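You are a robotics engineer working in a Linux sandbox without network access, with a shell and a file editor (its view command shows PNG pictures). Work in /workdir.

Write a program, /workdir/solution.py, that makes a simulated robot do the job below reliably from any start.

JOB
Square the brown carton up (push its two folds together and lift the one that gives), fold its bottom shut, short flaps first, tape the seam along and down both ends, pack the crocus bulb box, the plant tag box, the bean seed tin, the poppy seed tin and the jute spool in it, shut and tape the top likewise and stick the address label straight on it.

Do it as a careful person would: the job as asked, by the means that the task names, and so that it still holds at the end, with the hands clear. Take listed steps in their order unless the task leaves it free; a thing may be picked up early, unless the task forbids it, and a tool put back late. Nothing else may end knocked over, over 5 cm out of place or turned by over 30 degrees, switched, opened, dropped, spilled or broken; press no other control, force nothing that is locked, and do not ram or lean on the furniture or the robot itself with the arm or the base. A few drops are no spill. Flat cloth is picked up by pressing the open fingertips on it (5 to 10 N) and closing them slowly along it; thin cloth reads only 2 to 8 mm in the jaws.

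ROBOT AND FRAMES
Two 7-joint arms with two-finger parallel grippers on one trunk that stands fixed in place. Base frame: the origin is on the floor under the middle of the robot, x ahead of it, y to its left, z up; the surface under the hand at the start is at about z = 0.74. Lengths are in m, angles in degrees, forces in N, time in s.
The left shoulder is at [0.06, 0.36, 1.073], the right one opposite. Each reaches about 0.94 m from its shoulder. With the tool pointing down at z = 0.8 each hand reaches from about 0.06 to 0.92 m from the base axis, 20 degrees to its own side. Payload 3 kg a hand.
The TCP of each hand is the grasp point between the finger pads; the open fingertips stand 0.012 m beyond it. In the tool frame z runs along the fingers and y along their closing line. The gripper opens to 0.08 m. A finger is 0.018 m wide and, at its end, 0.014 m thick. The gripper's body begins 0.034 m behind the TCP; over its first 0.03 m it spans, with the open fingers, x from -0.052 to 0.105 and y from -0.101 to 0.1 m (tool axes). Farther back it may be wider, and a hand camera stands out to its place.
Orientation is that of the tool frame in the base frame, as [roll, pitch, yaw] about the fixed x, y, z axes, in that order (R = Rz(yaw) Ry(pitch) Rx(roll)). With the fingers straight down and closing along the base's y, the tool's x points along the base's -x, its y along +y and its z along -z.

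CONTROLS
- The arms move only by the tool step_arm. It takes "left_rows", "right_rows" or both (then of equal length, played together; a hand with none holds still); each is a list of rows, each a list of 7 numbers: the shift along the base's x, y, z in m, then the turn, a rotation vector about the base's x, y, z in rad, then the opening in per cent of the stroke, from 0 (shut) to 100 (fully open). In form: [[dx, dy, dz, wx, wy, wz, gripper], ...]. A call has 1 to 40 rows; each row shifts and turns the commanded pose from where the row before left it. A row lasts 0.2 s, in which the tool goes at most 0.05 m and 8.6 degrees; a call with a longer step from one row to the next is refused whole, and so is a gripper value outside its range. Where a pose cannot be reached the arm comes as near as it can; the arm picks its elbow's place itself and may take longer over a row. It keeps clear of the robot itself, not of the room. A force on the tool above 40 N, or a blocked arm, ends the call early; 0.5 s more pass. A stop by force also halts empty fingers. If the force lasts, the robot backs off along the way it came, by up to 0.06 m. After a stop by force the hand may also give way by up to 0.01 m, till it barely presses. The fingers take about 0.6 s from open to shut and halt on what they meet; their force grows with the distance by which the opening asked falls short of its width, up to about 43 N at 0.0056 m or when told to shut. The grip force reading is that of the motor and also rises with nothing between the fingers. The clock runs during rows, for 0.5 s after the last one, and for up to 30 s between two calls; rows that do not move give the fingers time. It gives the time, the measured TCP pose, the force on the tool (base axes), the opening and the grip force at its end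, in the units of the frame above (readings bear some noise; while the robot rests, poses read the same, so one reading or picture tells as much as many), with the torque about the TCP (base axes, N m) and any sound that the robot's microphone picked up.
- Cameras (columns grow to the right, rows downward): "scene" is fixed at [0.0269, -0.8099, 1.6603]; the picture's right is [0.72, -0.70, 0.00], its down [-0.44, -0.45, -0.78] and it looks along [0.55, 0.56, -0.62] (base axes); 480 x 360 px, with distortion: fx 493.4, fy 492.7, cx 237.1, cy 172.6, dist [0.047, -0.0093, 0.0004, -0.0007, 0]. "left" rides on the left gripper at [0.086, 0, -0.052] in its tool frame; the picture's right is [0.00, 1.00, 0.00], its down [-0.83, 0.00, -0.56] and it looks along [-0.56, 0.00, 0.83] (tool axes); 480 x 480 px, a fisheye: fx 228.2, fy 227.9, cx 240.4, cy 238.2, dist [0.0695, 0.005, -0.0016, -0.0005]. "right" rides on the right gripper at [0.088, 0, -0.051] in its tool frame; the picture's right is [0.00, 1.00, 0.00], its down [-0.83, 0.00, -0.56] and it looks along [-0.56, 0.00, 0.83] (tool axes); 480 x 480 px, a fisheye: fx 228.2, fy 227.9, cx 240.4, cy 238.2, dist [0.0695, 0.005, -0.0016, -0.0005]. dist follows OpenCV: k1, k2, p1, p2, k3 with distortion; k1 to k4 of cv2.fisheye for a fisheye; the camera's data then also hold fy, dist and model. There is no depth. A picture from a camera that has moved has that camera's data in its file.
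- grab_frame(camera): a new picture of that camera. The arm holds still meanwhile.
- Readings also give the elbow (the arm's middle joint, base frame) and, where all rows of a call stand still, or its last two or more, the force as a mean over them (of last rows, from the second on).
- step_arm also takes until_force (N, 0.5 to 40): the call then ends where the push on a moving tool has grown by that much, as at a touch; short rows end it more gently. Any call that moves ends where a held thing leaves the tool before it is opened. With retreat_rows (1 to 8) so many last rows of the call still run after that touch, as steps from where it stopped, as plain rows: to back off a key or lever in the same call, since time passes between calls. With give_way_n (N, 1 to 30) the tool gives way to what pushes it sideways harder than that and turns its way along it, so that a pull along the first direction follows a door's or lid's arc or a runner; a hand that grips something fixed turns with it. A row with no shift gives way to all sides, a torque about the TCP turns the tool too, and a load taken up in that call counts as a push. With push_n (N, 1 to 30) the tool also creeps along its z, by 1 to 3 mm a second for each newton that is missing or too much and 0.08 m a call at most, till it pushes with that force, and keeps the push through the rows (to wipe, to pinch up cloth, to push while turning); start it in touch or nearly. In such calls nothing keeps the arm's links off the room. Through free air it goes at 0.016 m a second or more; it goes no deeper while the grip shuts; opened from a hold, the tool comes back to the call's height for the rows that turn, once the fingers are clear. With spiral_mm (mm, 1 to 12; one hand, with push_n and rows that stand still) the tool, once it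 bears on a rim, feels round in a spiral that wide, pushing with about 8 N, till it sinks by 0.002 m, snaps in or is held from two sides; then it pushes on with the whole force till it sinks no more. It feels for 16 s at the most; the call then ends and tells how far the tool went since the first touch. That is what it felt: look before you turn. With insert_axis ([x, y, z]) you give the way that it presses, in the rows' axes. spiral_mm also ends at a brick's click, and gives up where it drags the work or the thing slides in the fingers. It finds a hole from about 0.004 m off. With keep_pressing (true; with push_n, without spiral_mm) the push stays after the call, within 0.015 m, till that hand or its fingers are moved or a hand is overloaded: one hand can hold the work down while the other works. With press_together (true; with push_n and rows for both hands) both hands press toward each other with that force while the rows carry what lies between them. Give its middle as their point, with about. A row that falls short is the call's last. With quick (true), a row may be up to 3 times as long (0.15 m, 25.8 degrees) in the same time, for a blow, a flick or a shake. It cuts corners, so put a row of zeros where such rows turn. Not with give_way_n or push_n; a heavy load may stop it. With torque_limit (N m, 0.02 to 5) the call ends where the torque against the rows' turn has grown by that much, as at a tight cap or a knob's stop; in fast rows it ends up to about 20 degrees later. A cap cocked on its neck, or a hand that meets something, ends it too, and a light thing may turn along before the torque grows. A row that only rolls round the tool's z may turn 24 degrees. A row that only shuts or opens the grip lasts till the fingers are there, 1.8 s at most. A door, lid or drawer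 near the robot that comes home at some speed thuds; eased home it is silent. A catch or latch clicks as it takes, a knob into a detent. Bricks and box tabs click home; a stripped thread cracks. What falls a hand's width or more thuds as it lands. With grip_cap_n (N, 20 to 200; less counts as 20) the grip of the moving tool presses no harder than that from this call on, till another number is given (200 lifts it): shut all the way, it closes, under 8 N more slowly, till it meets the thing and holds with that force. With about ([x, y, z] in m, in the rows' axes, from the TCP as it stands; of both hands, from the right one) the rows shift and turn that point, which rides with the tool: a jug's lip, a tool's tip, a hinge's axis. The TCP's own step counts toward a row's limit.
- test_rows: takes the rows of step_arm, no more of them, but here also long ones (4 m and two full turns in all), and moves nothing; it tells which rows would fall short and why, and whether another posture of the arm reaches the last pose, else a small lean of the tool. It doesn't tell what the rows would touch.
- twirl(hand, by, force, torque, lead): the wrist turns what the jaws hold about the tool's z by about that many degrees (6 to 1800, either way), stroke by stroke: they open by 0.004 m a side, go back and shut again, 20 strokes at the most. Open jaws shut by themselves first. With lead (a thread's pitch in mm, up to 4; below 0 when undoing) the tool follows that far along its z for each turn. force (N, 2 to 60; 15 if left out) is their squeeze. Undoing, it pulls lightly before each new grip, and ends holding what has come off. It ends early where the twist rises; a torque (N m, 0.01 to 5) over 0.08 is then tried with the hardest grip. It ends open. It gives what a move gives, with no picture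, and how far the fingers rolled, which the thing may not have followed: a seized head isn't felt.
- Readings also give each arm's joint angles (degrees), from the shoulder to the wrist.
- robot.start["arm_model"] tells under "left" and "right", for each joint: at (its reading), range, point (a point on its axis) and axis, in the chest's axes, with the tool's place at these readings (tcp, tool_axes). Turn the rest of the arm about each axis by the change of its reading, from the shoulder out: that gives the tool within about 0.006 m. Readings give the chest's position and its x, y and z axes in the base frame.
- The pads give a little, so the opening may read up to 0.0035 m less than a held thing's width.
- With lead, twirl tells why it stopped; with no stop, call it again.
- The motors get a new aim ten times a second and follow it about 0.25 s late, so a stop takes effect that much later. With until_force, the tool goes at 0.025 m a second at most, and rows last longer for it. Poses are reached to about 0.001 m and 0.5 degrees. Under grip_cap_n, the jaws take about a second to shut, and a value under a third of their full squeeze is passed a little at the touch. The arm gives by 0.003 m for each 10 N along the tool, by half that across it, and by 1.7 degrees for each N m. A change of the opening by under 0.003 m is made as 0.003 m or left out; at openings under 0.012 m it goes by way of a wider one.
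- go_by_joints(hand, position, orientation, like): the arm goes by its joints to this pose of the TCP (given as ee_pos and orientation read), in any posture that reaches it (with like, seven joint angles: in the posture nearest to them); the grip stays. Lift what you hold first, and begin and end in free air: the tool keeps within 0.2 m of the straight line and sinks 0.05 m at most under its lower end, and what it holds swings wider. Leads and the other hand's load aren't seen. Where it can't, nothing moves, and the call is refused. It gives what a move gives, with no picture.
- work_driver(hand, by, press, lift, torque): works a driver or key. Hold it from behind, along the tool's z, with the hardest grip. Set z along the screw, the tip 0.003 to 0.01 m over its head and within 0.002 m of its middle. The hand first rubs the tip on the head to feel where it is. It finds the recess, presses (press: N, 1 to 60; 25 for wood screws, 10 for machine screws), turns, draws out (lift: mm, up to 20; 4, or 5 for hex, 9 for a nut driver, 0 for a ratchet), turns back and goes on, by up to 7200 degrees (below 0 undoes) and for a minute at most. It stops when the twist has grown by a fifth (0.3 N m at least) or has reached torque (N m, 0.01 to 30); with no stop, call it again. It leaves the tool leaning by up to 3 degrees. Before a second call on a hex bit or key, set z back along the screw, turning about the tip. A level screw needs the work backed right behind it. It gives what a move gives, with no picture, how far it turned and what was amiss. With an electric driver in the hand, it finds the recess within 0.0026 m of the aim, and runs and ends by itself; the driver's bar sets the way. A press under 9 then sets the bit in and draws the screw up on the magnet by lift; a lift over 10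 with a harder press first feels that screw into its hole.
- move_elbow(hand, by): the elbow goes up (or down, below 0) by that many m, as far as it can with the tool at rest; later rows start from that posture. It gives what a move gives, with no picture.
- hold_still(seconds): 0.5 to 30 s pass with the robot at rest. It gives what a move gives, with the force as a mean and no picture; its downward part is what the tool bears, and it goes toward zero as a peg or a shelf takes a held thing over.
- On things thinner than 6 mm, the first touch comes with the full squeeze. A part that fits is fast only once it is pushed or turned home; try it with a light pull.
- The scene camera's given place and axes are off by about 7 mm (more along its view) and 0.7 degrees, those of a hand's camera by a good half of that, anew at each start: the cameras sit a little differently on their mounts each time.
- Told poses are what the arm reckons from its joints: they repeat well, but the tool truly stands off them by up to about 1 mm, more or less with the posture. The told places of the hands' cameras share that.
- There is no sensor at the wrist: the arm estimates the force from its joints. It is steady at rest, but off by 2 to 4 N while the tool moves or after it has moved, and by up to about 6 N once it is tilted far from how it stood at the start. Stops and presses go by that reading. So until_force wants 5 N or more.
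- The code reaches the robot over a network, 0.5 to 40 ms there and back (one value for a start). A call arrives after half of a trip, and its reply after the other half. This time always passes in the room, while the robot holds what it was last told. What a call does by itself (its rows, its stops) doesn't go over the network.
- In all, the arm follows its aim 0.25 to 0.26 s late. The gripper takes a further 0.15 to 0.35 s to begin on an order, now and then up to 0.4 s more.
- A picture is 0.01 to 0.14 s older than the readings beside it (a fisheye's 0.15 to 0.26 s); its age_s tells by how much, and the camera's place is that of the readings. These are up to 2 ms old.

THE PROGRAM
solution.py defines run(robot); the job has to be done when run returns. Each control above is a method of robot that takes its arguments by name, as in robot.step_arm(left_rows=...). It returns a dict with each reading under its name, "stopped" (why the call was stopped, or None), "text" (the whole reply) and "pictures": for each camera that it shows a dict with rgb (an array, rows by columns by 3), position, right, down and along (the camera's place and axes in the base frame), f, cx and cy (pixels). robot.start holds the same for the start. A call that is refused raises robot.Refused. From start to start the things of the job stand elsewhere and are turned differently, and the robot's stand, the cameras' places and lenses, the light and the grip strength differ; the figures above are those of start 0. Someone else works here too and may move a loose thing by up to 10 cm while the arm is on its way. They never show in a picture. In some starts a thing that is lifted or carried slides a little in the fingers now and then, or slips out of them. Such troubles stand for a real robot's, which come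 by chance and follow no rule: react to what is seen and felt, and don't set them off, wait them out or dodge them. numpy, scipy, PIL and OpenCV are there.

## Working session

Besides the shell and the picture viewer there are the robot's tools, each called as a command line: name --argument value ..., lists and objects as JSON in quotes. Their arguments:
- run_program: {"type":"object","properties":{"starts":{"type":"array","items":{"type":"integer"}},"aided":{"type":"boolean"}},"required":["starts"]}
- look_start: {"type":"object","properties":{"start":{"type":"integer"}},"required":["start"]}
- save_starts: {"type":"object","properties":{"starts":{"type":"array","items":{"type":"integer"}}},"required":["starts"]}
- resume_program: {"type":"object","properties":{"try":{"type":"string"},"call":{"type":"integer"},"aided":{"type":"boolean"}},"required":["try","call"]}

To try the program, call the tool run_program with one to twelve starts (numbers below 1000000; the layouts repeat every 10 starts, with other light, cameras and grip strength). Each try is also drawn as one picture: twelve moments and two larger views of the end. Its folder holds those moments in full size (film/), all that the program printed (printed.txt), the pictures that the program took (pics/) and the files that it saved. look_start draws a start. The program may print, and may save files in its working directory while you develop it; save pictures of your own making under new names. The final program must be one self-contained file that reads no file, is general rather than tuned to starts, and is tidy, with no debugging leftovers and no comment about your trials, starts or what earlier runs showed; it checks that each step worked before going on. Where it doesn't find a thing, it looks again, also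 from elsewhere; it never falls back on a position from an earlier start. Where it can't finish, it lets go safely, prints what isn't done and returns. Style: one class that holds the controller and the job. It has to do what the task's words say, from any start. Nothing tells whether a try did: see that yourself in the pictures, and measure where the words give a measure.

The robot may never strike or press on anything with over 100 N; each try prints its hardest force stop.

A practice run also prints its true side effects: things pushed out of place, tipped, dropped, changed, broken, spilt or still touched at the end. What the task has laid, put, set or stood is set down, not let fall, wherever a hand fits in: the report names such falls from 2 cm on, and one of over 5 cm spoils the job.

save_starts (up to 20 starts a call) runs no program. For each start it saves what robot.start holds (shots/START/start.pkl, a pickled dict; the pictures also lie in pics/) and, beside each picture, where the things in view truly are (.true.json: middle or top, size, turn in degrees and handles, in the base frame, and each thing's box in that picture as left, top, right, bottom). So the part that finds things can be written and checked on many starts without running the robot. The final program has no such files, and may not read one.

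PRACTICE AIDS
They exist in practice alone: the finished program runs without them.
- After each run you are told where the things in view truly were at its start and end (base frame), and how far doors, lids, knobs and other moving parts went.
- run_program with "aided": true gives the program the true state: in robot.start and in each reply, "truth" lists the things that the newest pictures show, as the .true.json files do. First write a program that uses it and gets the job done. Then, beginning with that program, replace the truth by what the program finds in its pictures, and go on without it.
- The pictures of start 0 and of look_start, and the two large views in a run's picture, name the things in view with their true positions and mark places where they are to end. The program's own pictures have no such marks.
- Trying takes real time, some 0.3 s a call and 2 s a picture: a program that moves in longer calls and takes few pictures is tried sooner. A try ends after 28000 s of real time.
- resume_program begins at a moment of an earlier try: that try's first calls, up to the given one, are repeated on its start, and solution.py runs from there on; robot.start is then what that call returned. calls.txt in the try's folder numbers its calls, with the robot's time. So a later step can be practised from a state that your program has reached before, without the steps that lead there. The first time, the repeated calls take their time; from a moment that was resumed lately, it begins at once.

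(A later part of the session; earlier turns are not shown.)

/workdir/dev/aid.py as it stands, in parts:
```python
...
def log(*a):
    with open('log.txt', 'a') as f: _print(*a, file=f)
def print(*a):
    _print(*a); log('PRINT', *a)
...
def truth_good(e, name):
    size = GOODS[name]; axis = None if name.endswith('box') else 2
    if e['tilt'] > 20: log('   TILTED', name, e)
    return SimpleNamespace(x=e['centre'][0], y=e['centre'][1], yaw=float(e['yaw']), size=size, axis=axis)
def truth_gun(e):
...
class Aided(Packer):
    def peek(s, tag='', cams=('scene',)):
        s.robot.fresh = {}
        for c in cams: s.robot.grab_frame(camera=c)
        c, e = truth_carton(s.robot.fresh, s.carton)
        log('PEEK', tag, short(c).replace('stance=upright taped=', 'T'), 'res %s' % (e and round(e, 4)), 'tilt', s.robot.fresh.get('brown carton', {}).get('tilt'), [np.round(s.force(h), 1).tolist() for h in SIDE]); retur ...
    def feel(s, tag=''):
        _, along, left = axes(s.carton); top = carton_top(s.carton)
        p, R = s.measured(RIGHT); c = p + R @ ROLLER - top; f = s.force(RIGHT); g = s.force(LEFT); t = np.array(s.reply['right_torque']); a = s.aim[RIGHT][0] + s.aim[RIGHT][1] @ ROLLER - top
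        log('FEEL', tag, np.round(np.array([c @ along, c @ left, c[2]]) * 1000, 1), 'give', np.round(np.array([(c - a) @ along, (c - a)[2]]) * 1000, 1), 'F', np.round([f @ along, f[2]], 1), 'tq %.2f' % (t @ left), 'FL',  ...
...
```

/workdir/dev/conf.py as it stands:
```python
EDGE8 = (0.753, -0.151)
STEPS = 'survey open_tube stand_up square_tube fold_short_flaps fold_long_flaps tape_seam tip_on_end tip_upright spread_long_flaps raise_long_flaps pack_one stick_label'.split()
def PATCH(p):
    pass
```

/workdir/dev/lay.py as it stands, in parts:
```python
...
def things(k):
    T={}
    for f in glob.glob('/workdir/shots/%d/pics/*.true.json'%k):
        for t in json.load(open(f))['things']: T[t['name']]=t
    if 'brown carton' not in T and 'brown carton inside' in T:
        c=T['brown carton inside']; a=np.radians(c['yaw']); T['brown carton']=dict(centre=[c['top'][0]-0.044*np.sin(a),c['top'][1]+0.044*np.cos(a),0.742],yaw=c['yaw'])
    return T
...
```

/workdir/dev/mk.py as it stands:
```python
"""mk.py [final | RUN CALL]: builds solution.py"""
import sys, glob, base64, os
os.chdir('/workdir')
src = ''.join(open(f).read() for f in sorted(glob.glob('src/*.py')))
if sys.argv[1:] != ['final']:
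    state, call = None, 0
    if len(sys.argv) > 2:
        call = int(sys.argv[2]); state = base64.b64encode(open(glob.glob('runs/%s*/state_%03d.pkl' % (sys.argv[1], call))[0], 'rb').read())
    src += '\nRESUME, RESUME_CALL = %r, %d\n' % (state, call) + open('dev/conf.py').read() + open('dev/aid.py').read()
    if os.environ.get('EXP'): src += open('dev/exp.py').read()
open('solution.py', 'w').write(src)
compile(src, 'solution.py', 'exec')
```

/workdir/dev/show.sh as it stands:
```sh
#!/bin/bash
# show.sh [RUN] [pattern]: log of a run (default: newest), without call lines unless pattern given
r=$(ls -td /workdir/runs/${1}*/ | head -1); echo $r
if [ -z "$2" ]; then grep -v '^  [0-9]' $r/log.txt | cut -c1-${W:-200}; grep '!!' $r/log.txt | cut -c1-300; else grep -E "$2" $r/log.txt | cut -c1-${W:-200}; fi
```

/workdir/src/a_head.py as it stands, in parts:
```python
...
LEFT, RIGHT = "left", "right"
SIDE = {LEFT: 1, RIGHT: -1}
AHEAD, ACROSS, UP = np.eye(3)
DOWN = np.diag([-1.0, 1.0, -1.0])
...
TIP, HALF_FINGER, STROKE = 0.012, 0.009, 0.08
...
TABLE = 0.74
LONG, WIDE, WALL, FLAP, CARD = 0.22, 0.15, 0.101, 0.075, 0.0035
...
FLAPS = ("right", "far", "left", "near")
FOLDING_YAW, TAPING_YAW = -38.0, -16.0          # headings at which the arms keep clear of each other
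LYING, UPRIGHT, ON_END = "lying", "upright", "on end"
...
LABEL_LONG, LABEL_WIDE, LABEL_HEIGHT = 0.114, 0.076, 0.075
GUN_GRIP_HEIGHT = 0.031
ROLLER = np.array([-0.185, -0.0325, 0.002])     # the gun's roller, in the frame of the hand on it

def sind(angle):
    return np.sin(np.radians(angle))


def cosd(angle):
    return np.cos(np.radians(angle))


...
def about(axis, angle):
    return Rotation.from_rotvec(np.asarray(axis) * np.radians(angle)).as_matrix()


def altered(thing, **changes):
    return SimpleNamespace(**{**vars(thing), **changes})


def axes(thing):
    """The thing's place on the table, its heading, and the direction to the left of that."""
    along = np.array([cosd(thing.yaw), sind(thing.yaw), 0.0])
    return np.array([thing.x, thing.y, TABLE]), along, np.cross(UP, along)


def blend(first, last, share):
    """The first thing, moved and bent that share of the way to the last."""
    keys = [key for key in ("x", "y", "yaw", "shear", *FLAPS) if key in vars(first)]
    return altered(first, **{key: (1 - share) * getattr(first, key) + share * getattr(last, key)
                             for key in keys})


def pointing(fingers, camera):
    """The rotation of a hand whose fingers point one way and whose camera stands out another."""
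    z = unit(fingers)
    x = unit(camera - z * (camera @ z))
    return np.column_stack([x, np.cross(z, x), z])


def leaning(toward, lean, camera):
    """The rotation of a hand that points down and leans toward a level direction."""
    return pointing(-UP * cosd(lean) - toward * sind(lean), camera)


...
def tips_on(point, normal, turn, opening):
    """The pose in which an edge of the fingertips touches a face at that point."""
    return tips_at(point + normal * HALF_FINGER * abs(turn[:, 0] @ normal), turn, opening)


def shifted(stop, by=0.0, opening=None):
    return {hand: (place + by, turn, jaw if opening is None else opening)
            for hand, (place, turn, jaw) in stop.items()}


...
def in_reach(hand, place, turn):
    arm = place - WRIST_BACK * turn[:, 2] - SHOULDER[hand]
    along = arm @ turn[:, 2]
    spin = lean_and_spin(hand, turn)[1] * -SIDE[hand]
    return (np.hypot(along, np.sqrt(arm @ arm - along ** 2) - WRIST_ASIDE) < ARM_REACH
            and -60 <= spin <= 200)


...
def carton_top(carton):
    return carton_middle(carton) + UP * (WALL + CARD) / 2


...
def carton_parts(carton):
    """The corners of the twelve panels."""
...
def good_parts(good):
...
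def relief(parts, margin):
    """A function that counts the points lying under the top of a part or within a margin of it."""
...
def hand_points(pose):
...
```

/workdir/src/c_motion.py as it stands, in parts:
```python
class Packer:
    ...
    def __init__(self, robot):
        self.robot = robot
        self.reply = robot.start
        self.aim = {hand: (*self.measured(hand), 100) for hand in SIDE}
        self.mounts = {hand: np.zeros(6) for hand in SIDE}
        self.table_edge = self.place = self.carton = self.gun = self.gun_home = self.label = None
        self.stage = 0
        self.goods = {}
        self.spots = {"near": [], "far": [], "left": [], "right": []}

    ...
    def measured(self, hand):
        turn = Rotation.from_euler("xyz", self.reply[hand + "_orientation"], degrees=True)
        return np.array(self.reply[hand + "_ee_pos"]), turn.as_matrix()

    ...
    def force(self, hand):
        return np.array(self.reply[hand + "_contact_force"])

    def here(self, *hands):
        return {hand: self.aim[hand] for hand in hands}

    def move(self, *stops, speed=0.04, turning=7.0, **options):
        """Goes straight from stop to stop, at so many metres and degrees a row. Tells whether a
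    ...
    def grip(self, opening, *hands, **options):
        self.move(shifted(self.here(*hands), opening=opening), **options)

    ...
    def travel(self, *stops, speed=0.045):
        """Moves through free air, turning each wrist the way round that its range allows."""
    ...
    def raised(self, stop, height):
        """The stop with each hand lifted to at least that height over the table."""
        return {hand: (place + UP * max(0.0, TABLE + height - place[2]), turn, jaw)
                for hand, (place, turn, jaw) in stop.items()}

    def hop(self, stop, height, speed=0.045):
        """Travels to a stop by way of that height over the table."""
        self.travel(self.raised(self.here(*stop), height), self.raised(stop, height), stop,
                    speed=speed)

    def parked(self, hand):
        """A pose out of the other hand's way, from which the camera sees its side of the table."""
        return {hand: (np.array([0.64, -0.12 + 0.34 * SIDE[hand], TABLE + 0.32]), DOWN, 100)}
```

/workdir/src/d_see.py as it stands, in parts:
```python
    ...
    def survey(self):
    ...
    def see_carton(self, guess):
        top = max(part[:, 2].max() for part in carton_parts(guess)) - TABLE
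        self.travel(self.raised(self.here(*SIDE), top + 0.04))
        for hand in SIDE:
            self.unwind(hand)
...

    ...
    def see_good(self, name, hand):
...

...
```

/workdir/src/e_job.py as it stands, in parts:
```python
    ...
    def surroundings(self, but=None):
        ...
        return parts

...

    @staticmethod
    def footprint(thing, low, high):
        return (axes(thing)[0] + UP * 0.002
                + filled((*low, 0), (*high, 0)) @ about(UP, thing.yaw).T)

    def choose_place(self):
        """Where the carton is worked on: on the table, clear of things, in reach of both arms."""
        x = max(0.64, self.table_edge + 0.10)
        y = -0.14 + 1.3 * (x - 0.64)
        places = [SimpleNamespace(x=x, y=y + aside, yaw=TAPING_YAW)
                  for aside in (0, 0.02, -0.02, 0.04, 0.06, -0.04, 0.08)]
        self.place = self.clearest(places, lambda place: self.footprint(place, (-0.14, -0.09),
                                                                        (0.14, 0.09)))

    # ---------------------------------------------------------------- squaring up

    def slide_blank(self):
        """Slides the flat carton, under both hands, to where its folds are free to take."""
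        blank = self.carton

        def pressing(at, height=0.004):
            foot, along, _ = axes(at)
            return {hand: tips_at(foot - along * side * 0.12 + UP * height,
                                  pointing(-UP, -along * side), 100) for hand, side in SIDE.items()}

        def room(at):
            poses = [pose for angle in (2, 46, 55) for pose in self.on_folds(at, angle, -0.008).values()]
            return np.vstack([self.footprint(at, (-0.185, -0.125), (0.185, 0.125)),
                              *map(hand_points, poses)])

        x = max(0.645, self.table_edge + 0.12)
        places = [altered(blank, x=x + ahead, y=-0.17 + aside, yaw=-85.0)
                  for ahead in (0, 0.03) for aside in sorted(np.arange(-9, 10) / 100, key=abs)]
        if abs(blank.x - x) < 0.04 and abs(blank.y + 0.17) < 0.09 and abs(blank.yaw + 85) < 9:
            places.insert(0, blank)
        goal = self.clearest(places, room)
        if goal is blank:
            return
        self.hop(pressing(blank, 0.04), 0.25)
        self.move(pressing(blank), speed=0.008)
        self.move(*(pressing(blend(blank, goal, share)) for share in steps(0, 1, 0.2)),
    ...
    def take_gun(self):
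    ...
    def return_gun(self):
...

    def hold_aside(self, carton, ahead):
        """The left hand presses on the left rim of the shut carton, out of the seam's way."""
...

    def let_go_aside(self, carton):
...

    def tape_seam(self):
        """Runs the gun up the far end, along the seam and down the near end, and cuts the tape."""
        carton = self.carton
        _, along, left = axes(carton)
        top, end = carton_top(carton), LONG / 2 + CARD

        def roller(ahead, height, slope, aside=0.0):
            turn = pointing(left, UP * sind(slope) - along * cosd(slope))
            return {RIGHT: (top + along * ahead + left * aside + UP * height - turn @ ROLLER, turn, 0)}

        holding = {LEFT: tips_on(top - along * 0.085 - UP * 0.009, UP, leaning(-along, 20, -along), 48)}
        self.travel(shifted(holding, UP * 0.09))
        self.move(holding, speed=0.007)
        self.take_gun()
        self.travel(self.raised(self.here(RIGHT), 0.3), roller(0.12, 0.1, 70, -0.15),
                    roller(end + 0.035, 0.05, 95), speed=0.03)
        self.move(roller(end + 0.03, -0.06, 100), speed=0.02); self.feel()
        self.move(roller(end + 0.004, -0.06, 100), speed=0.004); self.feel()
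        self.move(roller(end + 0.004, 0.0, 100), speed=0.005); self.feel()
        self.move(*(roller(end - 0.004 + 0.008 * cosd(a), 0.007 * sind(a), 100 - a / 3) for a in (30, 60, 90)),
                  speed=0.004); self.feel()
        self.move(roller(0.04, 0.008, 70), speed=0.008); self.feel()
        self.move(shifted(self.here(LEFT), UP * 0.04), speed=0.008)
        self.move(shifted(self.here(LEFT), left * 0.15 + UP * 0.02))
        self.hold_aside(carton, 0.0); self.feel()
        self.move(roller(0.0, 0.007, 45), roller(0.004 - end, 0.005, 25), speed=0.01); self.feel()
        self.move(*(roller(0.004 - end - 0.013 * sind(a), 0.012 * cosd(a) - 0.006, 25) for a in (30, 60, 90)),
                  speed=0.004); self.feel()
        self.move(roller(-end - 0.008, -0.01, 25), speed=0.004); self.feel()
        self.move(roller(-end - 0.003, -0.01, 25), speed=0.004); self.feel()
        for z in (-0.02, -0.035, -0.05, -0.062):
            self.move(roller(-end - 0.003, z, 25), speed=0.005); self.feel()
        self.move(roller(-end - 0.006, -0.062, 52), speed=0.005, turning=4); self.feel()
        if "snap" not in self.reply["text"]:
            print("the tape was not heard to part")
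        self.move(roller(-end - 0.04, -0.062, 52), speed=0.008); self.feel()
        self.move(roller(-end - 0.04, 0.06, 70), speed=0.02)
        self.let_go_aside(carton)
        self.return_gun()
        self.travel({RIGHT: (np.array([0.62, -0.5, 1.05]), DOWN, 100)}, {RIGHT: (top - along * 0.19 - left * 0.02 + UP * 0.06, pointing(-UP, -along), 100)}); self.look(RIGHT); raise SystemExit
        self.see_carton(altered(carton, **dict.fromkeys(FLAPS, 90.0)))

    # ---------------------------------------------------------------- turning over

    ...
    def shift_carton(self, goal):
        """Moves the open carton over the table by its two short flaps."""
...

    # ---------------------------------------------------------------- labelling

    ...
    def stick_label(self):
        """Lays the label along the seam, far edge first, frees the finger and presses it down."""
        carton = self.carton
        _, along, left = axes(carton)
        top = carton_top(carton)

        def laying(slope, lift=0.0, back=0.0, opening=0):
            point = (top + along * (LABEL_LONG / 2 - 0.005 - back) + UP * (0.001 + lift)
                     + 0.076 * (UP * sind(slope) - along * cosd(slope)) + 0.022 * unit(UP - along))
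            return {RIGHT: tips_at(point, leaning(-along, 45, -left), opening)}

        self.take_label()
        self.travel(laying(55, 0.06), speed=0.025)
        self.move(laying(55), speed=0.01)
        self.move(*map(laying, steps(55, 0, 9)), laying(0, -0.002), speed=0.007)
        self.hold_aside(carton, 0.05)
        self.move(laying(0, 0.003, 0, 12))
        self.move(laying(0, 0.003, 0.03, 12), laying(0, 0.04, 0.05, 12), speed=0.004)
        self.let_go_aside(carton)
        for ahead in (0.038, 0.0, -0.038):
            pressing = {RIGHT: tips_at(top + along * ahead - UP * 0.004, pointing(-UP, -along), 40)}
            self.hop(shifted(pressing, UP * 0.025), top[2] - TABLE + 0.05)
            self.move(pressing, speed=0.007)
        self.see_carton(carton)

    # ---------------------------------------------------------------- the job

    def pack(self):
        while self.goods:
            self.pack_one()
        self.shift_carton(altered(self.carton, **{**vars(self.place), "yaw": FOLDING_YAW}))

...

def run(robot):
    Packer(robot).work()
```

resume_program --try "059_start6" --call 87 --aided true

```text
start 6: the program ran to its end; ended at 305 s after 41 calls; force stops 0; side effects: none; picture: runs/064_start6/film.png
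truly, at the start (base frame, m): brown carton middle [0.626, -0.173, 0.742], turned -84.0 degrees; crocus bulb box middle [0.869, -0.008, 0.76], turned -49.0 degrees; brown carton inside top [0.582, -0.178, 0.818], turned -84.0 degrees; plant tag box middle [0.745, 0.189, 0.752], turned 18.0 degrees; bean seed tin middle [0.597, 0.163, 0.756], turned 68.0 degrees; poppy seed tin middle [0.841, 0.138, 0.754], turned 164.0 degrees; jute spool middle [0.836, -0.171, 0.76], turned 46.0 degrees; address label middle [0.922, -0.396, 0.815], turned -90.0 degrees; brown carton back bottom flap middle [0.554, -0.332, 0.751], turned to 0.0 degrees (shut 90.0, open 0.0); brown carton front bottom flap middle [0.538, -0.183, 0.742], turned to 0.0 degrees (shut 90.0, open 0.0); brown carton left bottom flap middle [0.538, -0.147, 0.748], turned to 0.0 degrees (shut 90.0, open 0.0); brown carton back wall middle [0.642, -0.322, 0.751], turned to 178.0 degrees (shut 90.0, open 0.0); brown carton left top flap middle [0.707, -0.129, 0.748], turned to 0.0 degrees (shut 90.0, open 0.0); brown carton left wall middle [0.622, -0.138, 0.748], turned to 2.0 degrees (shut 90.0, open 0.0); brown carton right wall middle [0.646, -0.357, 0.744], turned to 2.0 degrees (shut 90.0, open 0.0); brown carton front top flap middle [0.714, -0.163, 0.742], turned to 0.0 degrees (shut 90.0, open 0.0)
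truly, at the end (base frame, m): brown carton middle [0.615, -0.212, 0.866], turned -17.0 degrees; crocus bulb box middle [0.869, -0.008, 0.76], turned -49.0 degrees; brown carton inside top [0.637, -0.138, 0.911], turned -17.0 degrees; plant tag box middle [0.745, 0.189, 0.752], turned 18.0 degrees; bean seed tin middle [0.597, 0.163, 0.756], turned 68.0 degrees; poppy seed tin middle [0.841, 0.138, 0.754], turned 164.0 degrees; jute spool middle [0.836, -0.171, 0.76], turned 46.0 degrees; address label middle [0.922, -0.396, 0.815], turned -90.0 degrees; brown carton left bottom flap middle [0.569, -0.119, 0.912], turned to 92.1 degrees (shut 90.0, open 0.0); brown carton left wall middle [0.532, -0.107, 0.866], turned to 87.7 degrees (shut 90.0, open 0.0); brown carton front bottom flap middle [0.626, -0.175, 0.917], turned to 90.3 degrees (shut 90.0, open 0.0); brown carton back bottom flap middle [0.653, -0.103, 0.917], turned to 90.3 degrees (shut 90.0, open 0.0); brown carton left top flap middle [0.532, -0.107, 0.782], turned to 0.0 degrees (shut 90.0, open 0.0); brown carton back wall middle [0.664, -0.066, 0.866], turned to 92.3 degrees (shut 90.0, open 0.0); brown carton right bottom flap middle [0.711, -0.159, 0.913], turned to 90.1 degrees (shut 90.0, open 0.0); brown carton front top flap middle [0.615, -0.211, 0.778], turned to 1.2 degrees (shut 90.0, open 0.0)
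truly, parts that move: brown carton back bottom flap turns from 90 (shut) to 0 (open) degrees: 0 at the start, 0 to 90.4 on the way, 90.3 at the end; brown carton front bottom flap turns from 90 (shut) to 0 (open) degrees: 0 at the start, 0 to 90.4 on the way, 90.3 at the end; brown carton left bottom flap turns from 90 (shut) to 0 (open) degrees: 0 at the start, 0 to 92.1 on the way, 92.1 at the end; brown carton back wall turns from 90 (shut) to 0 (open) degrees: 178 at the start, 92.2 to 178 on the way, 92.3 at the end; brown carton left top flap turns from 90 (shut) to 0 (open) degrees: 0 at the start, 0 to 0 on the way, 0 at the end; brown carton left wall turns from 90 (shut) to 0 (open) degrees: 2 at the start, 2 to 87.8 on the way, 87.7 at the end; brown carton right wall turns from 90 (shut) to 0 (open) degrees: 2 at the start, 2 to 87.8 on the way, 87.7 at the end; brown carton front top flap turns from 90 (shut) to 0 (open) degrees: 0 at the start, 0 to 1.3 on the way, 1.2 at the end
```

```bash
cd /workdir; dev/show.sh | grep -v 'heard: rip.*\]$.*j\[' | grep -v '^  [0-9].*heard: rip'; python3 dev/vis.py last 2 1 -1:
```

```text
/workdir/runs/064_start6/
STEP tape_seam call 87
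   STALE green tape gun
SEE gun x=0.6875 y=-0.6262 yaw=-8.0 was x=0.6875 y=-0.6262 yaw=-8.0
FEEL  [142.9  -0.8 -59.4] give [-0.6  0.6] F [-0.1 -2.1] tq 0.05 FL [-2.9 14.4] []
FEEL  [124.4  -2.6 -60.8] give [ 6.9 -0.8] F [ 4.6 -4.8] tq -0.86 FL [-4.4 14.4] []
FEEL  [121.4  -2.2   0.6] give [3.9 0.6] F [ 3.1 -1.2] tq -0.42 FL [-2.3 13.8] ['heard: rip, rip']
FEEL  [112.5  -0.5   9.7] give [3.  2.7] F [2.4 3.1] tq -0.58 FL [-2.1 14.1] []
FEEL  [41.5 -0.4 10.2] give [1.5 2.2] F [1.  4.4] tq -0.38 FL [-1.3 13.6] ['heard: rip']
FEEL  [40.9 -0.4 10.2] give [0.9 2.2] F [1.4 3.9] tq -0.35 FL [-5.7 15.3] []
FEEL  [-108.3   -0.7   10.4] give [1.2 5.4] F [0.8 2.8] tq -0.97 FL [-5.2 15.3] ['heard: rip, rip, rip, rip, rip']
FEEL  [-124.8    0.4   -6.9] give [-2.3 -0.9] F [-4.  -5.1] tq 0.44 FL [-2.4 14.3] ['heard: rip']
FEEL  [-124.5    0.5  -11.4] give [-3.  -1.4] F [-4.6 -4.1] tq 0.48 FL [-2.3 14.5] []
FEEL  [-121.7    1.   -12.6] give [-5.2 -2.6] F [-6.8 -3.2] tq 0.81 FL [ 1.6 13. ] []
FEEL  [-121.2    1.   -22.5] give [-4.7 -2.5] F [-6.2 -4.2] tq 0.77 FL [ 1.4 12.9] ['heard: rip']
FEEL  [-121.3    1.1  -38.5] give [-4.8 -3.5] F [-6.2 -3.9] tq 0.74 FL [ 1.6 12.9] ['heard: rip']
FEEL  [-121.1    0.6  -53.3] give [-4.6 -3.3] F [-7.9 -2.5] tq 0.86 FL [ 1.7 12.6] []
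FEEL  [-121.     0.8  -64.3] give [-4.5 -2.3] F [-6.4 -3.9] tq 0.67 FL [ 1.5 12.9] []
FEEL  [-125.    -0.9  -63.2] give [-5.5 -1.2] F [-6.8 -2.4] tq 0.58 FL [ 1.5 12.9] ['heard: snap']
FEEL  [-155.1   -1.6  -62.2] give [-1.6 -0.2] F [ 0.5 -4.1] tq 0.16 FL [ 0.8 13.3] []
EXC   File "solution.py", line 935, in work
    stages[self.stage]()
    ~~~~~~~~~~~~~~~~~~^^
  File "solution.py", line 1072, in g
    try: return f(s, *a, **k)
                ~^^^^^^^^^^^^
  File "solution.py", line 699, in tape_seam
    self.travel({RIGHT: (np.array([0.62, -0.5, 1.05]), DOWN, 100)}, {RIGHT: (top - along * 0.19 - left * 0.02 + UP * 0.06, pointing(-UP, -along), 100)}); self.look(RIGHT); raise SystemExit
                                                                                                                                                                            ^^^^^^^^^^^^^^^^
SystemExit

END 128
  115 tape_seam:692 t280 r [435,-85,1022] F[-6,5,-2] w22.1 j[9,-8,8,159,120,75,-12] !! ['heard: snap']
/workdir/runs/064_start6 ['160_right']
```

View /workdir/v/m.png

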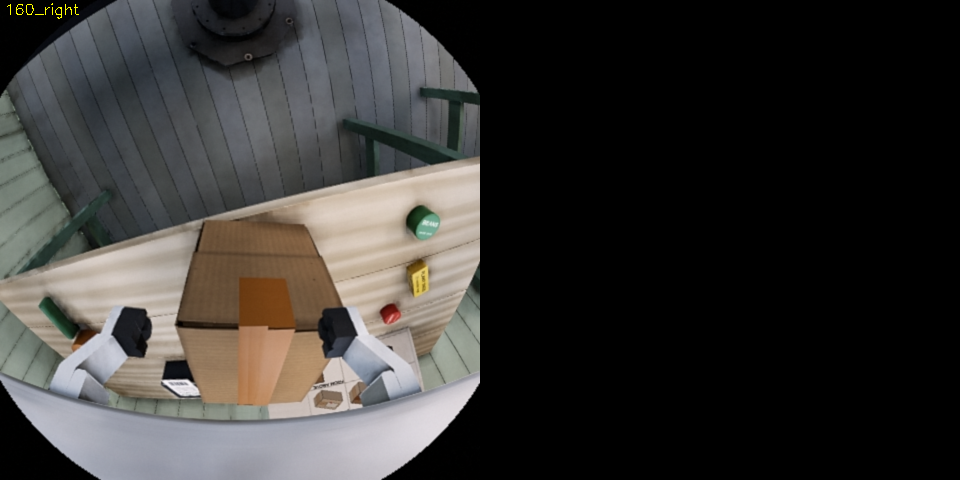

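```bash
cd /workdir
cat dev/lay.py; python3 dev/lay.py
```

```text
import json,glob,numpy as np,cv2
from vis import montage,save
def things(k):
    T={}
    for f in glob.glob('/workdir/shots/%d/pics/*.true.json'%k):
        for t in json.load(open(f))['things']: T[t['name']]=t
    if 'brown carton' not in T and 'brown carton inside' in T:
        c=T['brown carton inside']; a=np.radians(c['yaw']); T['brown carton']=dict(centre=[c['top'][0]-0.044*np.sin(a),c['top'][1]+0.044*np.cos(a),0.742],yaw=c['yaw'])
    return T
if __name__=='__main__':
  ims=[]
  for k in range(10):
    T={**things(k+10),**things(k)}; im=np.full((260,440,3),255,np.uint8); s=380
    P=lambda p:(int((0.42-p[1])*s),int((1.12-p[0])*s))
    for x in np.arange(0.5,1.11,0.1): cv2.line(im,P((x,1)),P((x,-1)),(220,220,220)); cv2.putText(im,'%.1f'%x,(0,P((x,0))[1]),0,0.3,(0,0,0))
    for y in np.arange(-0.7,0.41,0.1): cv2.line(im,P((0.4,y)),P((1.2,y)),(220,220,220) if abs(y)>0.01 else (120,120,120))
    def rect(c,sz,yaw,col):
        a=np.radians(yaw); e=np.array([np.cos(a),np.sin(a)]); f=np.array([-e[1],e[0]])
        cv2.polylines(im,[np.array([P(np.array(c[:2])+e*i*sz[0]/2+f*j*sz[1]/2) for i,j in((1,1),(1,-1),(-1,-1),(-1,1))])],True,col,2)
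    for n,col in(('crocus bulb box',(150,0,200)),('plant tag box',(220,200,0)),('bean seed tin',(0,150,0)),('poppy seed tin',(255,0,0)),('jute spool',(100,60,0)),('address label',(0,0,0)),('green tape gun',(0,200,200)),('label feeder',(0,0,120)),('carton leaflet',(90,90,90))):
        if n in T: rect(T[n]['centre'],T[n]['size'],T[n]['yaw'],col)
    c=T['brown carton']; a=np.radians(c['yaw']); rect(np.array(c['centre'][:2])+0.075*np.array([np.cos(a),np.sin(a)]),(0.37,0.25),c['yaw'],(200,130,60))
    cv2.putText(im,str(k),(200,20),0,0.7,(0,0,0),2); ims.append(im)
  save('m',montage(ims,3))
```

View /workdir/v/m.png

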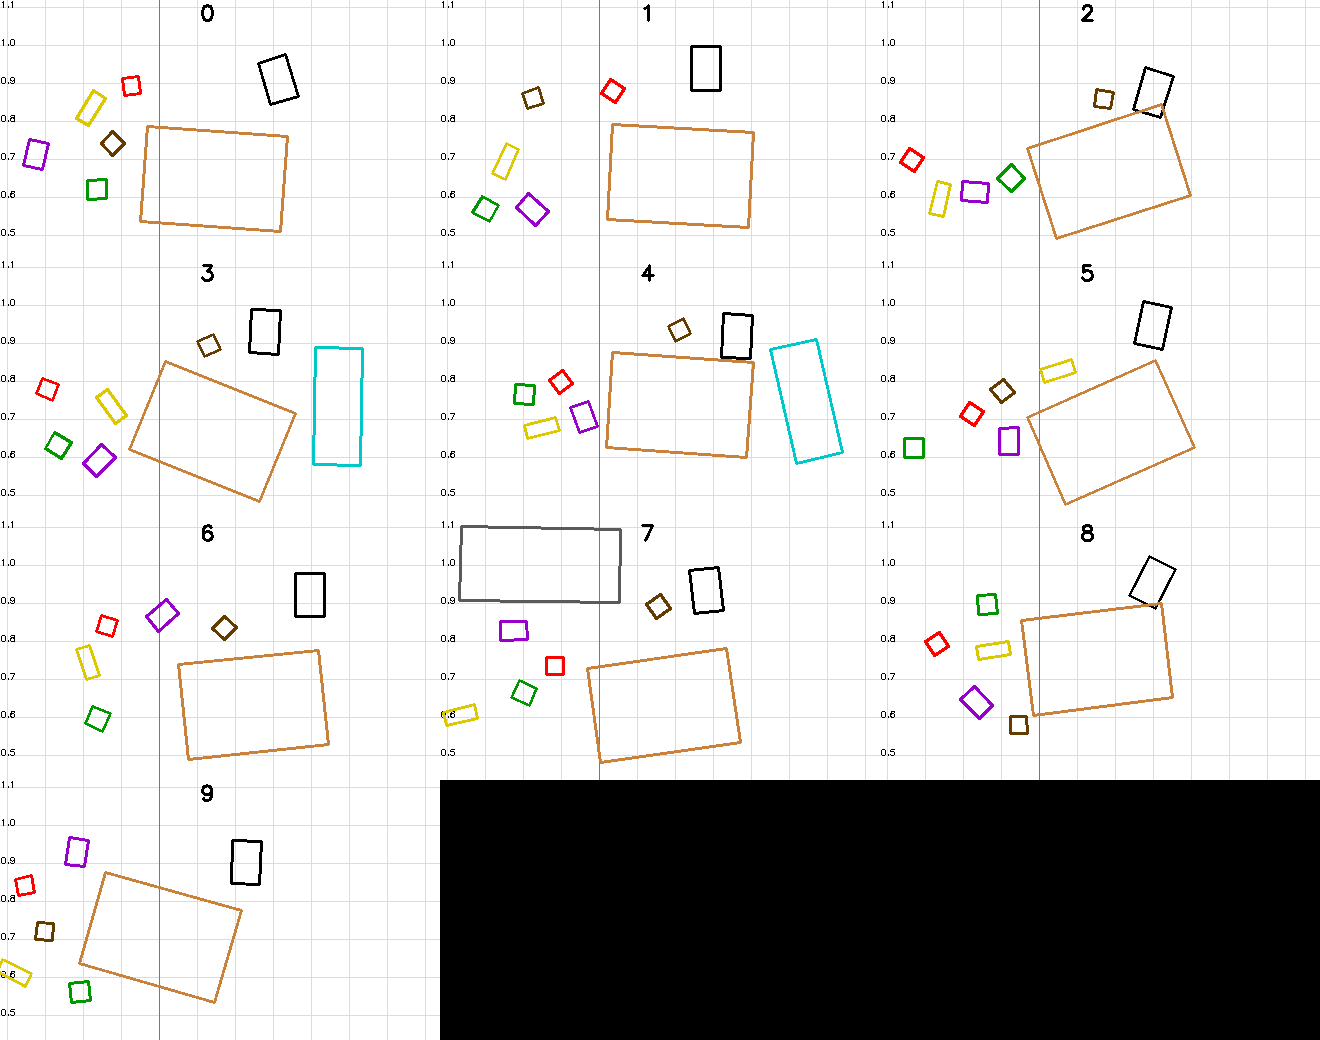

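```bash
cd /workdir/dev; python3 - <<'E'
from lay import *
for k in range(10):
    T={**things(k+10),**things(k)}; U=things(k); V=things(k+10)
    s=''
    for n in ('crocus bulb box','plant tag box','bean seed tin','poppy seed tin','jute spool'):
        if n in T:
            c=T[n]['centre']; s+=' %s(%.2f,%.2f) %.2f/%.2f'%(n[:4],c[0],c[1],np.hypot(c[0]-.06,c[1]-.36),np.hypot(c[0]-.06,c[1]+.36))
    same=max([np.abs(np.array(U[n]['centre'])-V[n]['centre']).max() for n in U if n in V and 'centre' in U[n]])
    print(k,s,'rep %.3f'%same)
print(sorted(T))
E
```

```text
0  croc(0.71,0.33) 0.65/0.95 plan(0.83,0.18) 0.80/0.95 bean(0.62,0.17) 0.59/0.77 popp(0.89,0.07) 0.88/0.94 jute(0.74,0.12) 0.72/0.84 rep 0.000
1  croc(0.57,0.18) 0.54/0.74 plan(0.69,0.25) 0.64/0.88 bean(0.57,0.30) 0.51/0.83 popp(0.88,-0.04) 0.91/0.88 jute(0.86,0.17) 0.82/0.96 rep 0.000
2  croc(0.61,0.17) 0.59/0.77 plan(0.60,0.26) 0.54/0.82 bean(0.65,0.07) 0.66/0.73 popp(0.70,0.34) 0.64/0.94 jute(0.86,-0.17) 0.96/0.82 rep 0.000
3  croc(0.59,0.16) 0.57/0.74 plan(0.73,0.13) 0.71/0.83 bean(0.63,0.27) 0.58/0.85 popp(0.78,0.29) 0.72/0.97 jute(0.90,-0.13) 0.97/0.87 rep 0.000
4  croc(0.71,0.04) 0.72/0.76 plan(0.68,0.15) 0.65/0.80 bean(0.77,0.20) 0.72/0.90 popp(0.80,0.10) 0.78/0.87 jute(0.94,-0.21) 1.05/0.89 rep 0.001
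5  croc(0.64,0.08) 0.65/0.73 plan(0.83,-0.05) 0.87/0.83 bean(0.63,0.33) 0.57/0.89 popp(0.71,0.18) 0.68/0.85 jute(0.78,0.10) 0.76/0.85 rep 0.001
6  croc(0.87,-0.01) 0.89/0.88 plan(0.74,0.19) 0.71/0.88 bean(0.60,0.16) 0.57/0.75 popp(0.84,0.14) 0.81/0.93 jute(0.84,-0.17) 0.94/0.80 rep 0.000
7  croc(0.83,0.23) 0.78/0.97 plan(0.61,0.37) 0.55/0.91 bean(0.67,0.20) 0.63/0.82 popp(0.73,0.12) 0.72/0.83 jute(0.89,-0.15) 0.98/0.86 rep 0.000
8  croc(0.64,0.17) 0.61/0.78 plan(0.78,0.12) 0.76/0.86 bean(0.90,0.14) 0.87/0.97 popp(0.79,0.27) 0.74/0.97 jute(0.58,0.06) 0.60/0.67 rep 0.000
9  croc(0.93,0.22) 0.88/1.04 plan(0.61,0.38) 0.55/0.93 bean(0.56,0.21) 0.52/0.76 popp(0.84,0.35) 0.78/1.06 jute(0.72,0.30) 0.66/0.94 rep 0.001
['address label', 'bean seed tin', 'brown carton', 'brown carton back bottom flap', 'brown carton back top flap', 'brown carton back wall', 'brown carton front bottom flap', 'brown carton inside', 'brown carton left bottom flap', 'brown carton left wall', 'brown carton right bottom flap', 'crocus bulb box', 'jute spool', 'plant tag box', 'poppy seed tin']
```

```bash
cd /workdir; python3 - <<'E'
s=open('src/e_job.py').read()
# taping
a=s.index('    def tape_seam'); b=s.index('    # ---------------------------------------------------------------- turning over')
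s=s[:a]+'''    def tape_seam(self):
        """Runs the gun up the far end, along the seam and down the near end, and cuts the tape."""
        carton = self.carton
        _, along, left = axes(carton)
        top, end = carton_top(carton), LONG / 2 + CARD

        def roller(ahead, height, slope, aside=0.0):
            turn = pointing(left, UP * sind(slope) - along * cosd(slope))
            return {RIGHT: (top + along * ahead + left * aside + UP * height - turn @ ROLLER, turn, 0)}

        def roll(*stops, **pace):
            self.move(*stops, **pace); self.feel()
            return self.reply["text"].count("rip")

        holding = {LEFT: tips_on(top - along * 0.085 - UP * 0.009, UP, leaning(-along, 20, -along), 48)}
        self.travel(shifted(holding, UP * 0.09))
        self.move(holding, speed=0.007)
        self.take_gun()
        self.travel(self.raised(self.here(RIGHT), 0.3), roller(0.12, 0.1, 70, -0.15),
                    roller(end + 0.035, 0.05, 95), speed=0.03)
        self.move(roller(end + 0.03, -0.06, 100), speed=0.02)
        self.move(roller(end + 0.005, -0.06, 100), speed=0.004); self.feel()
        place, turn = self.measured(RIGHT)
        top = top + along * ((place + turn @ ROLLER - top) @ along - end - ROLLER_RADIUS)

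        far = roll(roller(end + 0.003, -0.06, 100), roller(end + 0.003, 0.0, 100), speed=0.005)
        seam = roll(*(roller(end - 0.004 + 0.007 * cosd(a), 0.007 * sind(a), 100 - a / 3)
                      for a in (30, 60, 90)), speed=0.004)
        seam += roll(roller(0.04, 0.008, 70), speed=0.008)
        self.move(shifted(self.here(LEFT), UP * 0.04), speed=0.008)
        self.move(shifted(self.here(LEFT), left * 0.15 + UP * 0.02))
        self.hold_aside(carton, 0.0)
        seam += roll(roller(0.0, 0.007, 45), roller(0.004 - end, 0.005, 25), speed=0.01)
        seam += roll(*(roller(0.004 - end - 0.013 * sind(a), 0.012 * cosd(a) - 0.006, 25)
                       for a in (30, 60, 90)), roller(-end - 0.008, -0.01, 25), speed=0.004)
        near = roll(roller(-end - 0.003, -0.01, 25), roller(-end - 0.003, -0.062, 25), speed=0.004)
        self.move(roller(-end - 0.006, -0.062, 52), speed=0.005, turning=4); self.feel()
        cut = "snap" in self.reply["text"]
        print('tape', far, seam, near, cut)
        self.move(roller(-end - 0.04, -0.062, 52), speed=0.008)
        self.move(roller(-end - 0.04, 0.06, 70), speed=0.02)
        self.seams += bool(far and seam > 5 and near and cut)
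        self.let_go_aside(carton)
        self.return_gun()
        self.see_carton(altered(carton, **dict.fromkeys(FLAPS, 90.0)))

'''+s[b:]
# packing
a=s.index('    @staticmethod\n    def grasps'); b=s.index('    # ---------------------------------------------------------------- labelling')
s=s[:a]+'''    @staticmethod
    def grasps(good, most_tilt):
        """Ways to take a good from above, each with its cost, its pose, and the good's corners in
        the frame of the hand that has it."""
        foot = axes(good)[0]
        if good.axis == 2:
            ways = [(spin, 0, good.size[1], 0.0) for spin in range(0, 360, 15)]
        else:
            ways = [(good.yaw + quarter * 90, askew, good.size[1 - quarter % 2], 3.0 * (quarter % 2))
                    for quarter in range(4) for askew in (0, 14, -14, 26, -26)]
        depth = good.size[2] / 2 - 0.006 if good.axis == 0 else 0.0
        corners = good_parts(good)[0]
        for (spin, askew, width, cost), tilt in itertools.product(ways, range(-most_tilt, most_tilt + 1, 12)):
            needed = width * cosd(askew) + 0.02 * abs(sind(askew)) + abs(askew) * 0.0004
            if needed > STROKE - 0.008:
                continue
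            square, turn = (about(UP, spin + off) @ DOWN @ about(ACROSS, tilt) for off in (0, askew))
            place = foot + UP * (good.size[2] - depth - abs(tilt) * 0.0001)
            place[:2] -= 0.005 * turn[:2, 2]
            opening = min(100, (needed + 0.024) / STROKE * 100)
            yield (cost + abs(tilt) / 8 + abs(askew) / 5 + 0.3 * turn[0, 0], (place, turn, opening),
                   (corners - place) @ square)

    def free_grasps(self, carton, good, hands, margin, most_tilt):
        """The grasps that a hand reaches and that are clear of all else, the easiest first."""
        hits = relief(self.surroundings(but=good.name) + carton_parts(carton), margin)
        for cost, pose, corners in sorted(self.grasps(good, most_tilt), key=lambda grasp: grasp[0]):
            for hand in hands:
                if all(in_reach(hand, pose[0] + UP * lift, pose[1]) for lift in (0, 0.2)):
                    points = hand_points(pose)
                    overhang = points[:, 0] - 0.3 * (points[:, 2] - TABLE)
                    if not hits(points) and max(overhang) < max(0.89, good.x + 0.04):
                        yield SimpleNamespace(good=good, hand=hand, cost=cost, taking=pose,
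                                              corners=corners, spot=None)

    def free_spots(self, good):
        """The two lowest goods go to the ends, where the short flaps dip in when they are
        folded. The others go to the sides, the last one on top."""
        if good.size[2] < 0.03:
            return [spot for spot in ("near", "far") if not self.spots[spot]]
        empty = [spot for spot in SIDE if not self.spots[spot]]
        return empty or sorted(SIDE, key=lambda spot: (len(self.spots[spot]),
                                                       -self.spots[spot][0].size[0]))[:1]

    def delivery(self, carton, hand, spot, corners):
        """The lowest pose in which a hand can hold a good over its spot in the carton."""
        foot, along, left = axes(carton)
        out = {"near": -along, "far": along, "left": left, "right": -left}[spot]
        under = 2 * CARD + sum(good.size[2] for good in self.spots[spot])
        if spot in ("near", "far"):
            turn, room, farthest, lowest = pointing(-UP, -out), LONG / 2, 0.048, 0.072
        else:
            lean = 4 if self.spots[spot] else 15
            turn, room, farthest, lowest = leaning(-out, lean, left * SIDE[hand]), WIDE / 2, 0.036, 0.058
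        points = corners @ turn.T
        return (foot + out * min(farthest, room - 0.008 - max(points @ out))
                + UP * max(lowest, under + 0.002 - min(points[:, 2])), turn, 0)

    def plan_delivery(self, carton, good, hands, margin):
        """The easiest way to pack a good with the carton standing there, or None."""
        for plan in self.free_grasps(carton, good, hands, margin, 12):
            for spot in self.free_spots(good):
                place, turn, _ = laying = self.delivery(carton, plan.hand, spot, plan.corners)
                if all(in_reach(plan.hand, place + UP * lift, turn) for lift in (0, 0.17)):
                    return altered(plan, laying=laying, spot=spot)
        return None

    def plan_fetching(self, carton, good, hands, margin, shunned=()):
        """A way to set a good down where it is easy to pack from, or None."""
        others = self.surroundings(but=good.name) + carton_parts(carton) + list(shunned)
        hits, crowds = relief(others, 0.008), relief(others, 0.025)
        rests = [altered(good, x=self.table_edge + ahead, y=y, yaw=good.yaw + spin)
                 for y in (0.19, 0.23, 0.27, 0.15, 0.31, 0.35, -0.37, -0.4, -0.34)
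                 for ahead in (0.12, 0.08, 0.16, 0.2, 0.24) for spin in (0, 30, -30)]
        rests = [rest for rest in rests if not crowds(good_parts(rest)[0])]
        for plan in itertools.islice(self.free_grasps(carton, good, hands, margin, 36), 4):
            for rest in rests:
                spin = about(UP, rest.yaw - good.yaw)
                place, turn, opening = plan.taking
                laying = (axes(rest)[0] + spin @ (place - axes(good)[0]), spin @ turn, opening)
                if (all(in_reach(plan.hand, laying[0] + UP * lift, laying[1]) for lift in (0, 0.2))
                        and not hits(hand_points(laying))
                        and self.plan_delivery(self.open_carton(), rest, SIDE, 0.012)):
                    return altered(plan, laying=(*laying[:2], 0), rest=rest)
        return None

    def open_carton(self):
        """The carton as it stands when packing begins."""
        return SimpleNamespace(**vars(self.place), shear=90.0, stance=UPRIGHT, taped=True,
                               near=0.0, far=0.0, left=-65.0, right=-65.0)

    def plan_packing(self):
        """Where the carton has to stand for the next move of a good, and that move."""
        carton, home = self.carton, self.open_carton()
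        hits = relief(self.surroundings(), 0.008)
        stands = [altered(carton, x=home.x, y=home.y + aside, yaw=home.yaw)
                  for aside in (0, 0.04, -0.05, 0.08, -0.09, -0.13, 0.12)]
        stands = [carton] + [stand for stand in stands if not any(
            hits(self.footprint(blend(carton, stand, share), (-0.115, -0.08), (0.115, 0.08)))
            for share in (0.5, 1))]
        goods = sorted(self.goods.values(), key=lambda good: -good.size[0] * good.size[1])
        awkward = [good for good in goods if not self.plan_delivery(home, good, SIDE, 0.012)]
        for margin, stand in itertools.product((0.012, 0.004), stands):
            for planner, choice in ((self.plan_delivery, goods), (self.plan_fetching, awkward)):
                for good in choice:
                    plan = planner(stand, good, SIDE, margin)
                    if plan:
                        return stand, planner, plan
        raise RuntimeError("no hand can get at the " + " or the ".join(self.goods))

    def move_good(self, planner, plan):
        """Takes a close look at a good, plans its move anew, and carries it out."""
        hand, name = plan.hand, plan.good.name
        other = LEFT if hand == RIGHT else RIGHT
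        self.hop({**self.parked(other), **self.raised({hand: (*plan.taking[:2], 100)}, 0.245)}, 0.245)
        self.see_good(name, hand)
        plan = (planner(self.carton, self.goods[name], [hand], 0.008)
                or planner(self.carton, self.goods[name], [hand], 0.0))
        if not plan:
            return
        taking, laying = {hand: plan.taking}, {hand: plan.laying}
        print(name, hand, plan.spot, plan.cost, np.round(plan.laying[0], 3))
        self.hop(shifted(taking, UP * 0.06), 0.245)
        self.move(taking, speed=0.015)
        self.grip(0, hand, grip_cap_n=20)
        width = self.width(hand)
        if width < 0.015:
            raise RuntimeError(f"the {name} is not in the fingers")
        self.move(shifted(self.here(hand), UP * 0.04), speed=0.015)
        self.hop(shifted(laying, UP * 0.06), 0.23, speed=0.03)
        self.move(laying, speed=0.008); self.peek('laid')
        self.grip(min(100, (width + 0.011) / STROKE * 100), hand)
        if plan.spot:
            self.spots[plan.spot].append(self.goods.pop(name))
        else:
            self.goods[name] = plan.rest
        self.move(self.raised(self.here(hand), 0.245), speed=0.025)

    def pack_one(self):
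        stand, planner, plan = self.plan_packing()
        if stand is self.carton:
            self.move_good(planner, plan)
            self.see_carton(stand)
        else:
            self.shift_carton(stand)

'''+s[b:]
a=s.index('    def pack(self)'); b=s.index('def run(robot)')
s=s[:a]+'''    def turn_for_folding(self):
        self.shift_carton(altered(self.carton, **{**vars(self.place), "yaw": FOLDING_YAW}))

    def next_step(self):
        """The step that the carton's present state calls for."""
        carton = self.carton
        if carton.stance == LYING:
            return self.open_tube if carton.shear < 45 else self.stand_up
        if carton.stance == ON_END:
            return self.tip_upright
        if self.seams == 2:
            return self.stick_label
        if self.seams == 1 and not carton.taped:
            return self.tip_on_end
        if self.seams == 1 and self.goods:
            return self.spread_long_flaps if max(carton.left, carton.right) > -50 else self.pack_one
        if min(carton.near, carton.far) < 78:
            if abs(carton.yaw - FOLDING_YAW) > 10 or abs(carton.shear - 90) > 6:
                return self.turn_for_folding if self.seams else self.square_tube
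            return self.fold_short_flaps
        if min(carton.left, carton.right) < -12:
            return self.raise_long_flaps
        return self.fold_long_flaps if min(carton.left, carton.right) < 40 else self.tape_seam

    def work(self):
        if self.carton is None:
            self.survey()
        for _ in range(45):
            if self.labelled:
                break
            self.next_step()()


'''+s[b:]
s=s.replace('''            self.move(pressing, speed=0.007)
        self.see_carton(carton)
''','''            self.move(pressing, speed=0.007)
        self.see_carton(carton)
        self.labelled = True
''')
open('src/e_job.py','w').write(s)
s=open('src/a_head.py').read()
s=s.replace("GUN_GRIP_HEIGHT = 0.031\n","GUN_GRIP_HEIGHT, ROLLER_RADIUS = 0.031, 0.011\n")
open('src/a_head.py','w').write(s)
s=open('src/c_motion.py').read()
s=s.replace("        self.stage = 0\n","        self.seams, self.labelled = 0, False\n")
open('src/c_motion.py','w').write(s)
s=open('dev/aid.py').read()
s=s.replace("return SimpleNamespace(x=e['centre'][0], y=e['centre'][1], yaw=float(e['yaw']), size=size, axis=axis)","return SimpleNamespace(name=name, x=e['centre'][0], y=e['centre'][1], yaw=float(e['yaw']), size=size, axis=axis)")
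s=s.replace("""    def peek(s, tag='', cams=('scene',)):
        s.robot.fresh = {}""","""    def peek(s, tag='', cams=('scene',)):
        if tag == 'laid': return log('   laid', [np.round(s.force(h), 1).tolist() for h in SIDE])
        s.robot.fresh = {}""")
open('dev/aid.py','w').write(s)
s=open('dev/conf.py').read()
s=s.replace("pack_one stick_label","pack_one stick_label turn_for_folding")
open('dev/conf.py','w').write(s)
E
python3 dev/mk.py
```

```text
(no output)
```

run_program --starts '[6]' --aided true

```text
start 6: the program ran to its end; ended at 662 s after 263 calls; force stops 0; side effects: none; picture: runs/065_start6/film.png
truly, at the start (base frame, m): brown carton middle [0.626, -0.173, 0.742], turned -84.0 degrees; crocus bulb box middle [0.869, -0.008, 0.76], turned -49.0 degrees; brown carton inside top [0.582, -0.178, 0.818], turned -84.0 degrees; plant tag box middle [0.745, 0.189, 0.752], turned 18.0 degrees; bean seed tin middle [0.597, 0.163, 0.756], turned 68.0 degrees; poppy seed tin middle [0.841, 0.138, 0.754], turned 164.0 degrees; jute spool middle [0.836, -0.171, 0.76], turned 46.0 degrees; address label middle [0.922, -0.396, 0.815], turned -90.0 degrees; brown carton back bottom flap middle [0.554, -0.332, 0.751], turned to 0.0 degrees (shut 90.0, open 0.0); brown carton front bottom flap middle [0.538, -0.183, 0.742], turned to 0.0 degrees (shut 90.0, open 0.0); brown carton left bottom flap middle [0.538, -0.147, 0.748], turned to 0.0 degrees (shut 90.0, open 0.0); brown carton back wall middle [0.642, -0.322, 0.751], turned to 178.0 degrees (shut 90.0, open 0.0); brown carton left top flap middle [0.707, -0.129, 0.748], turned to 0.0 degrees (shut 90.0, open 0.0); brown carton left wall middle [0.622, -0.138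, 0.748], turned to 2.0 degrees (shut 90.0, open 0.0); brown carton right wall middle [0.646, -0.357, 0.744], turned to 2.0 degrees (shut 90.0, open 0.0); brown carton front top flap middle [0.714, -0.163, 0.742], turned to 0.0 degrees (shut 90.0, open 0.0)
truly, at the end (base frame, m): brown carton middle [0.014, 0.339, 0.08], turned 64.0 degrees; crocus bulb box middle [0.869, -0.008, 0.76], turned -49.0 degrees; plant tag box middle [0.745, 0.189, 0.752], turned 18.0 degrees; bean seed tin middle [0.597, 0.163, 0.756], turned 68.0 degrees; poppy seed tin middle [0.841, 0.138, 0.754], turned 164.0 degrees; jute spool middle [0.836, -0.171, 0.76], turned 46.0 degrees; address label middle [0.922, -0.396, 0.815], turned -90.0 degrees; label feeder middle [0.948, -0.396, 0.777], turned -90.0 degrees
truly, parts that move: brown carton back bottom flap turns from 90 (shut) to 0 (open) degrees: 0 at the start, -61.3 to 90.4 on the way, 90.3 at the end; brown carton front bottom flap turns from 90 (shut) to 0 (open) degrees: 0 at the start, -61.6 to 90.4 on the way, 90.4 at the end; brown carton left bottom flap turns from 90 (shut) to 0 (open) degrees: 0 at the start, 0 to 154.3 on the way, 93.6 at the end; brown carton back wall turns from 90 (shut) to 0 (open) degrees: 178 at the start, 46.7 to 178 on the way, 92.2 at the end; brown carton left top flap turns from 90 (shut) to 0 (open) degrees: 0 at the start, 0 to 0 on the way, -0 at the end; brown carton left wall turns from 90 (shut) to 0 (open) degrees: 2 at the start, 2 to 133.3 on the way, 87.8 at the end; brown carton right wall turns from 90 (shut) to 0 (open) degrees: 2 at the start, 2 to 133.3 on the way, 87.9 at the end; brown carton front top flap turns from 90 (shut) to 0 (open) degrees: 0 at the start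, 0 to 2.7 on the way, 2.7 at the end
tape 4 15 3 False
tape 4 15 3 False
tape 4 15 3 False
tape 4 16 4 False
tape 3 10 2 False
```

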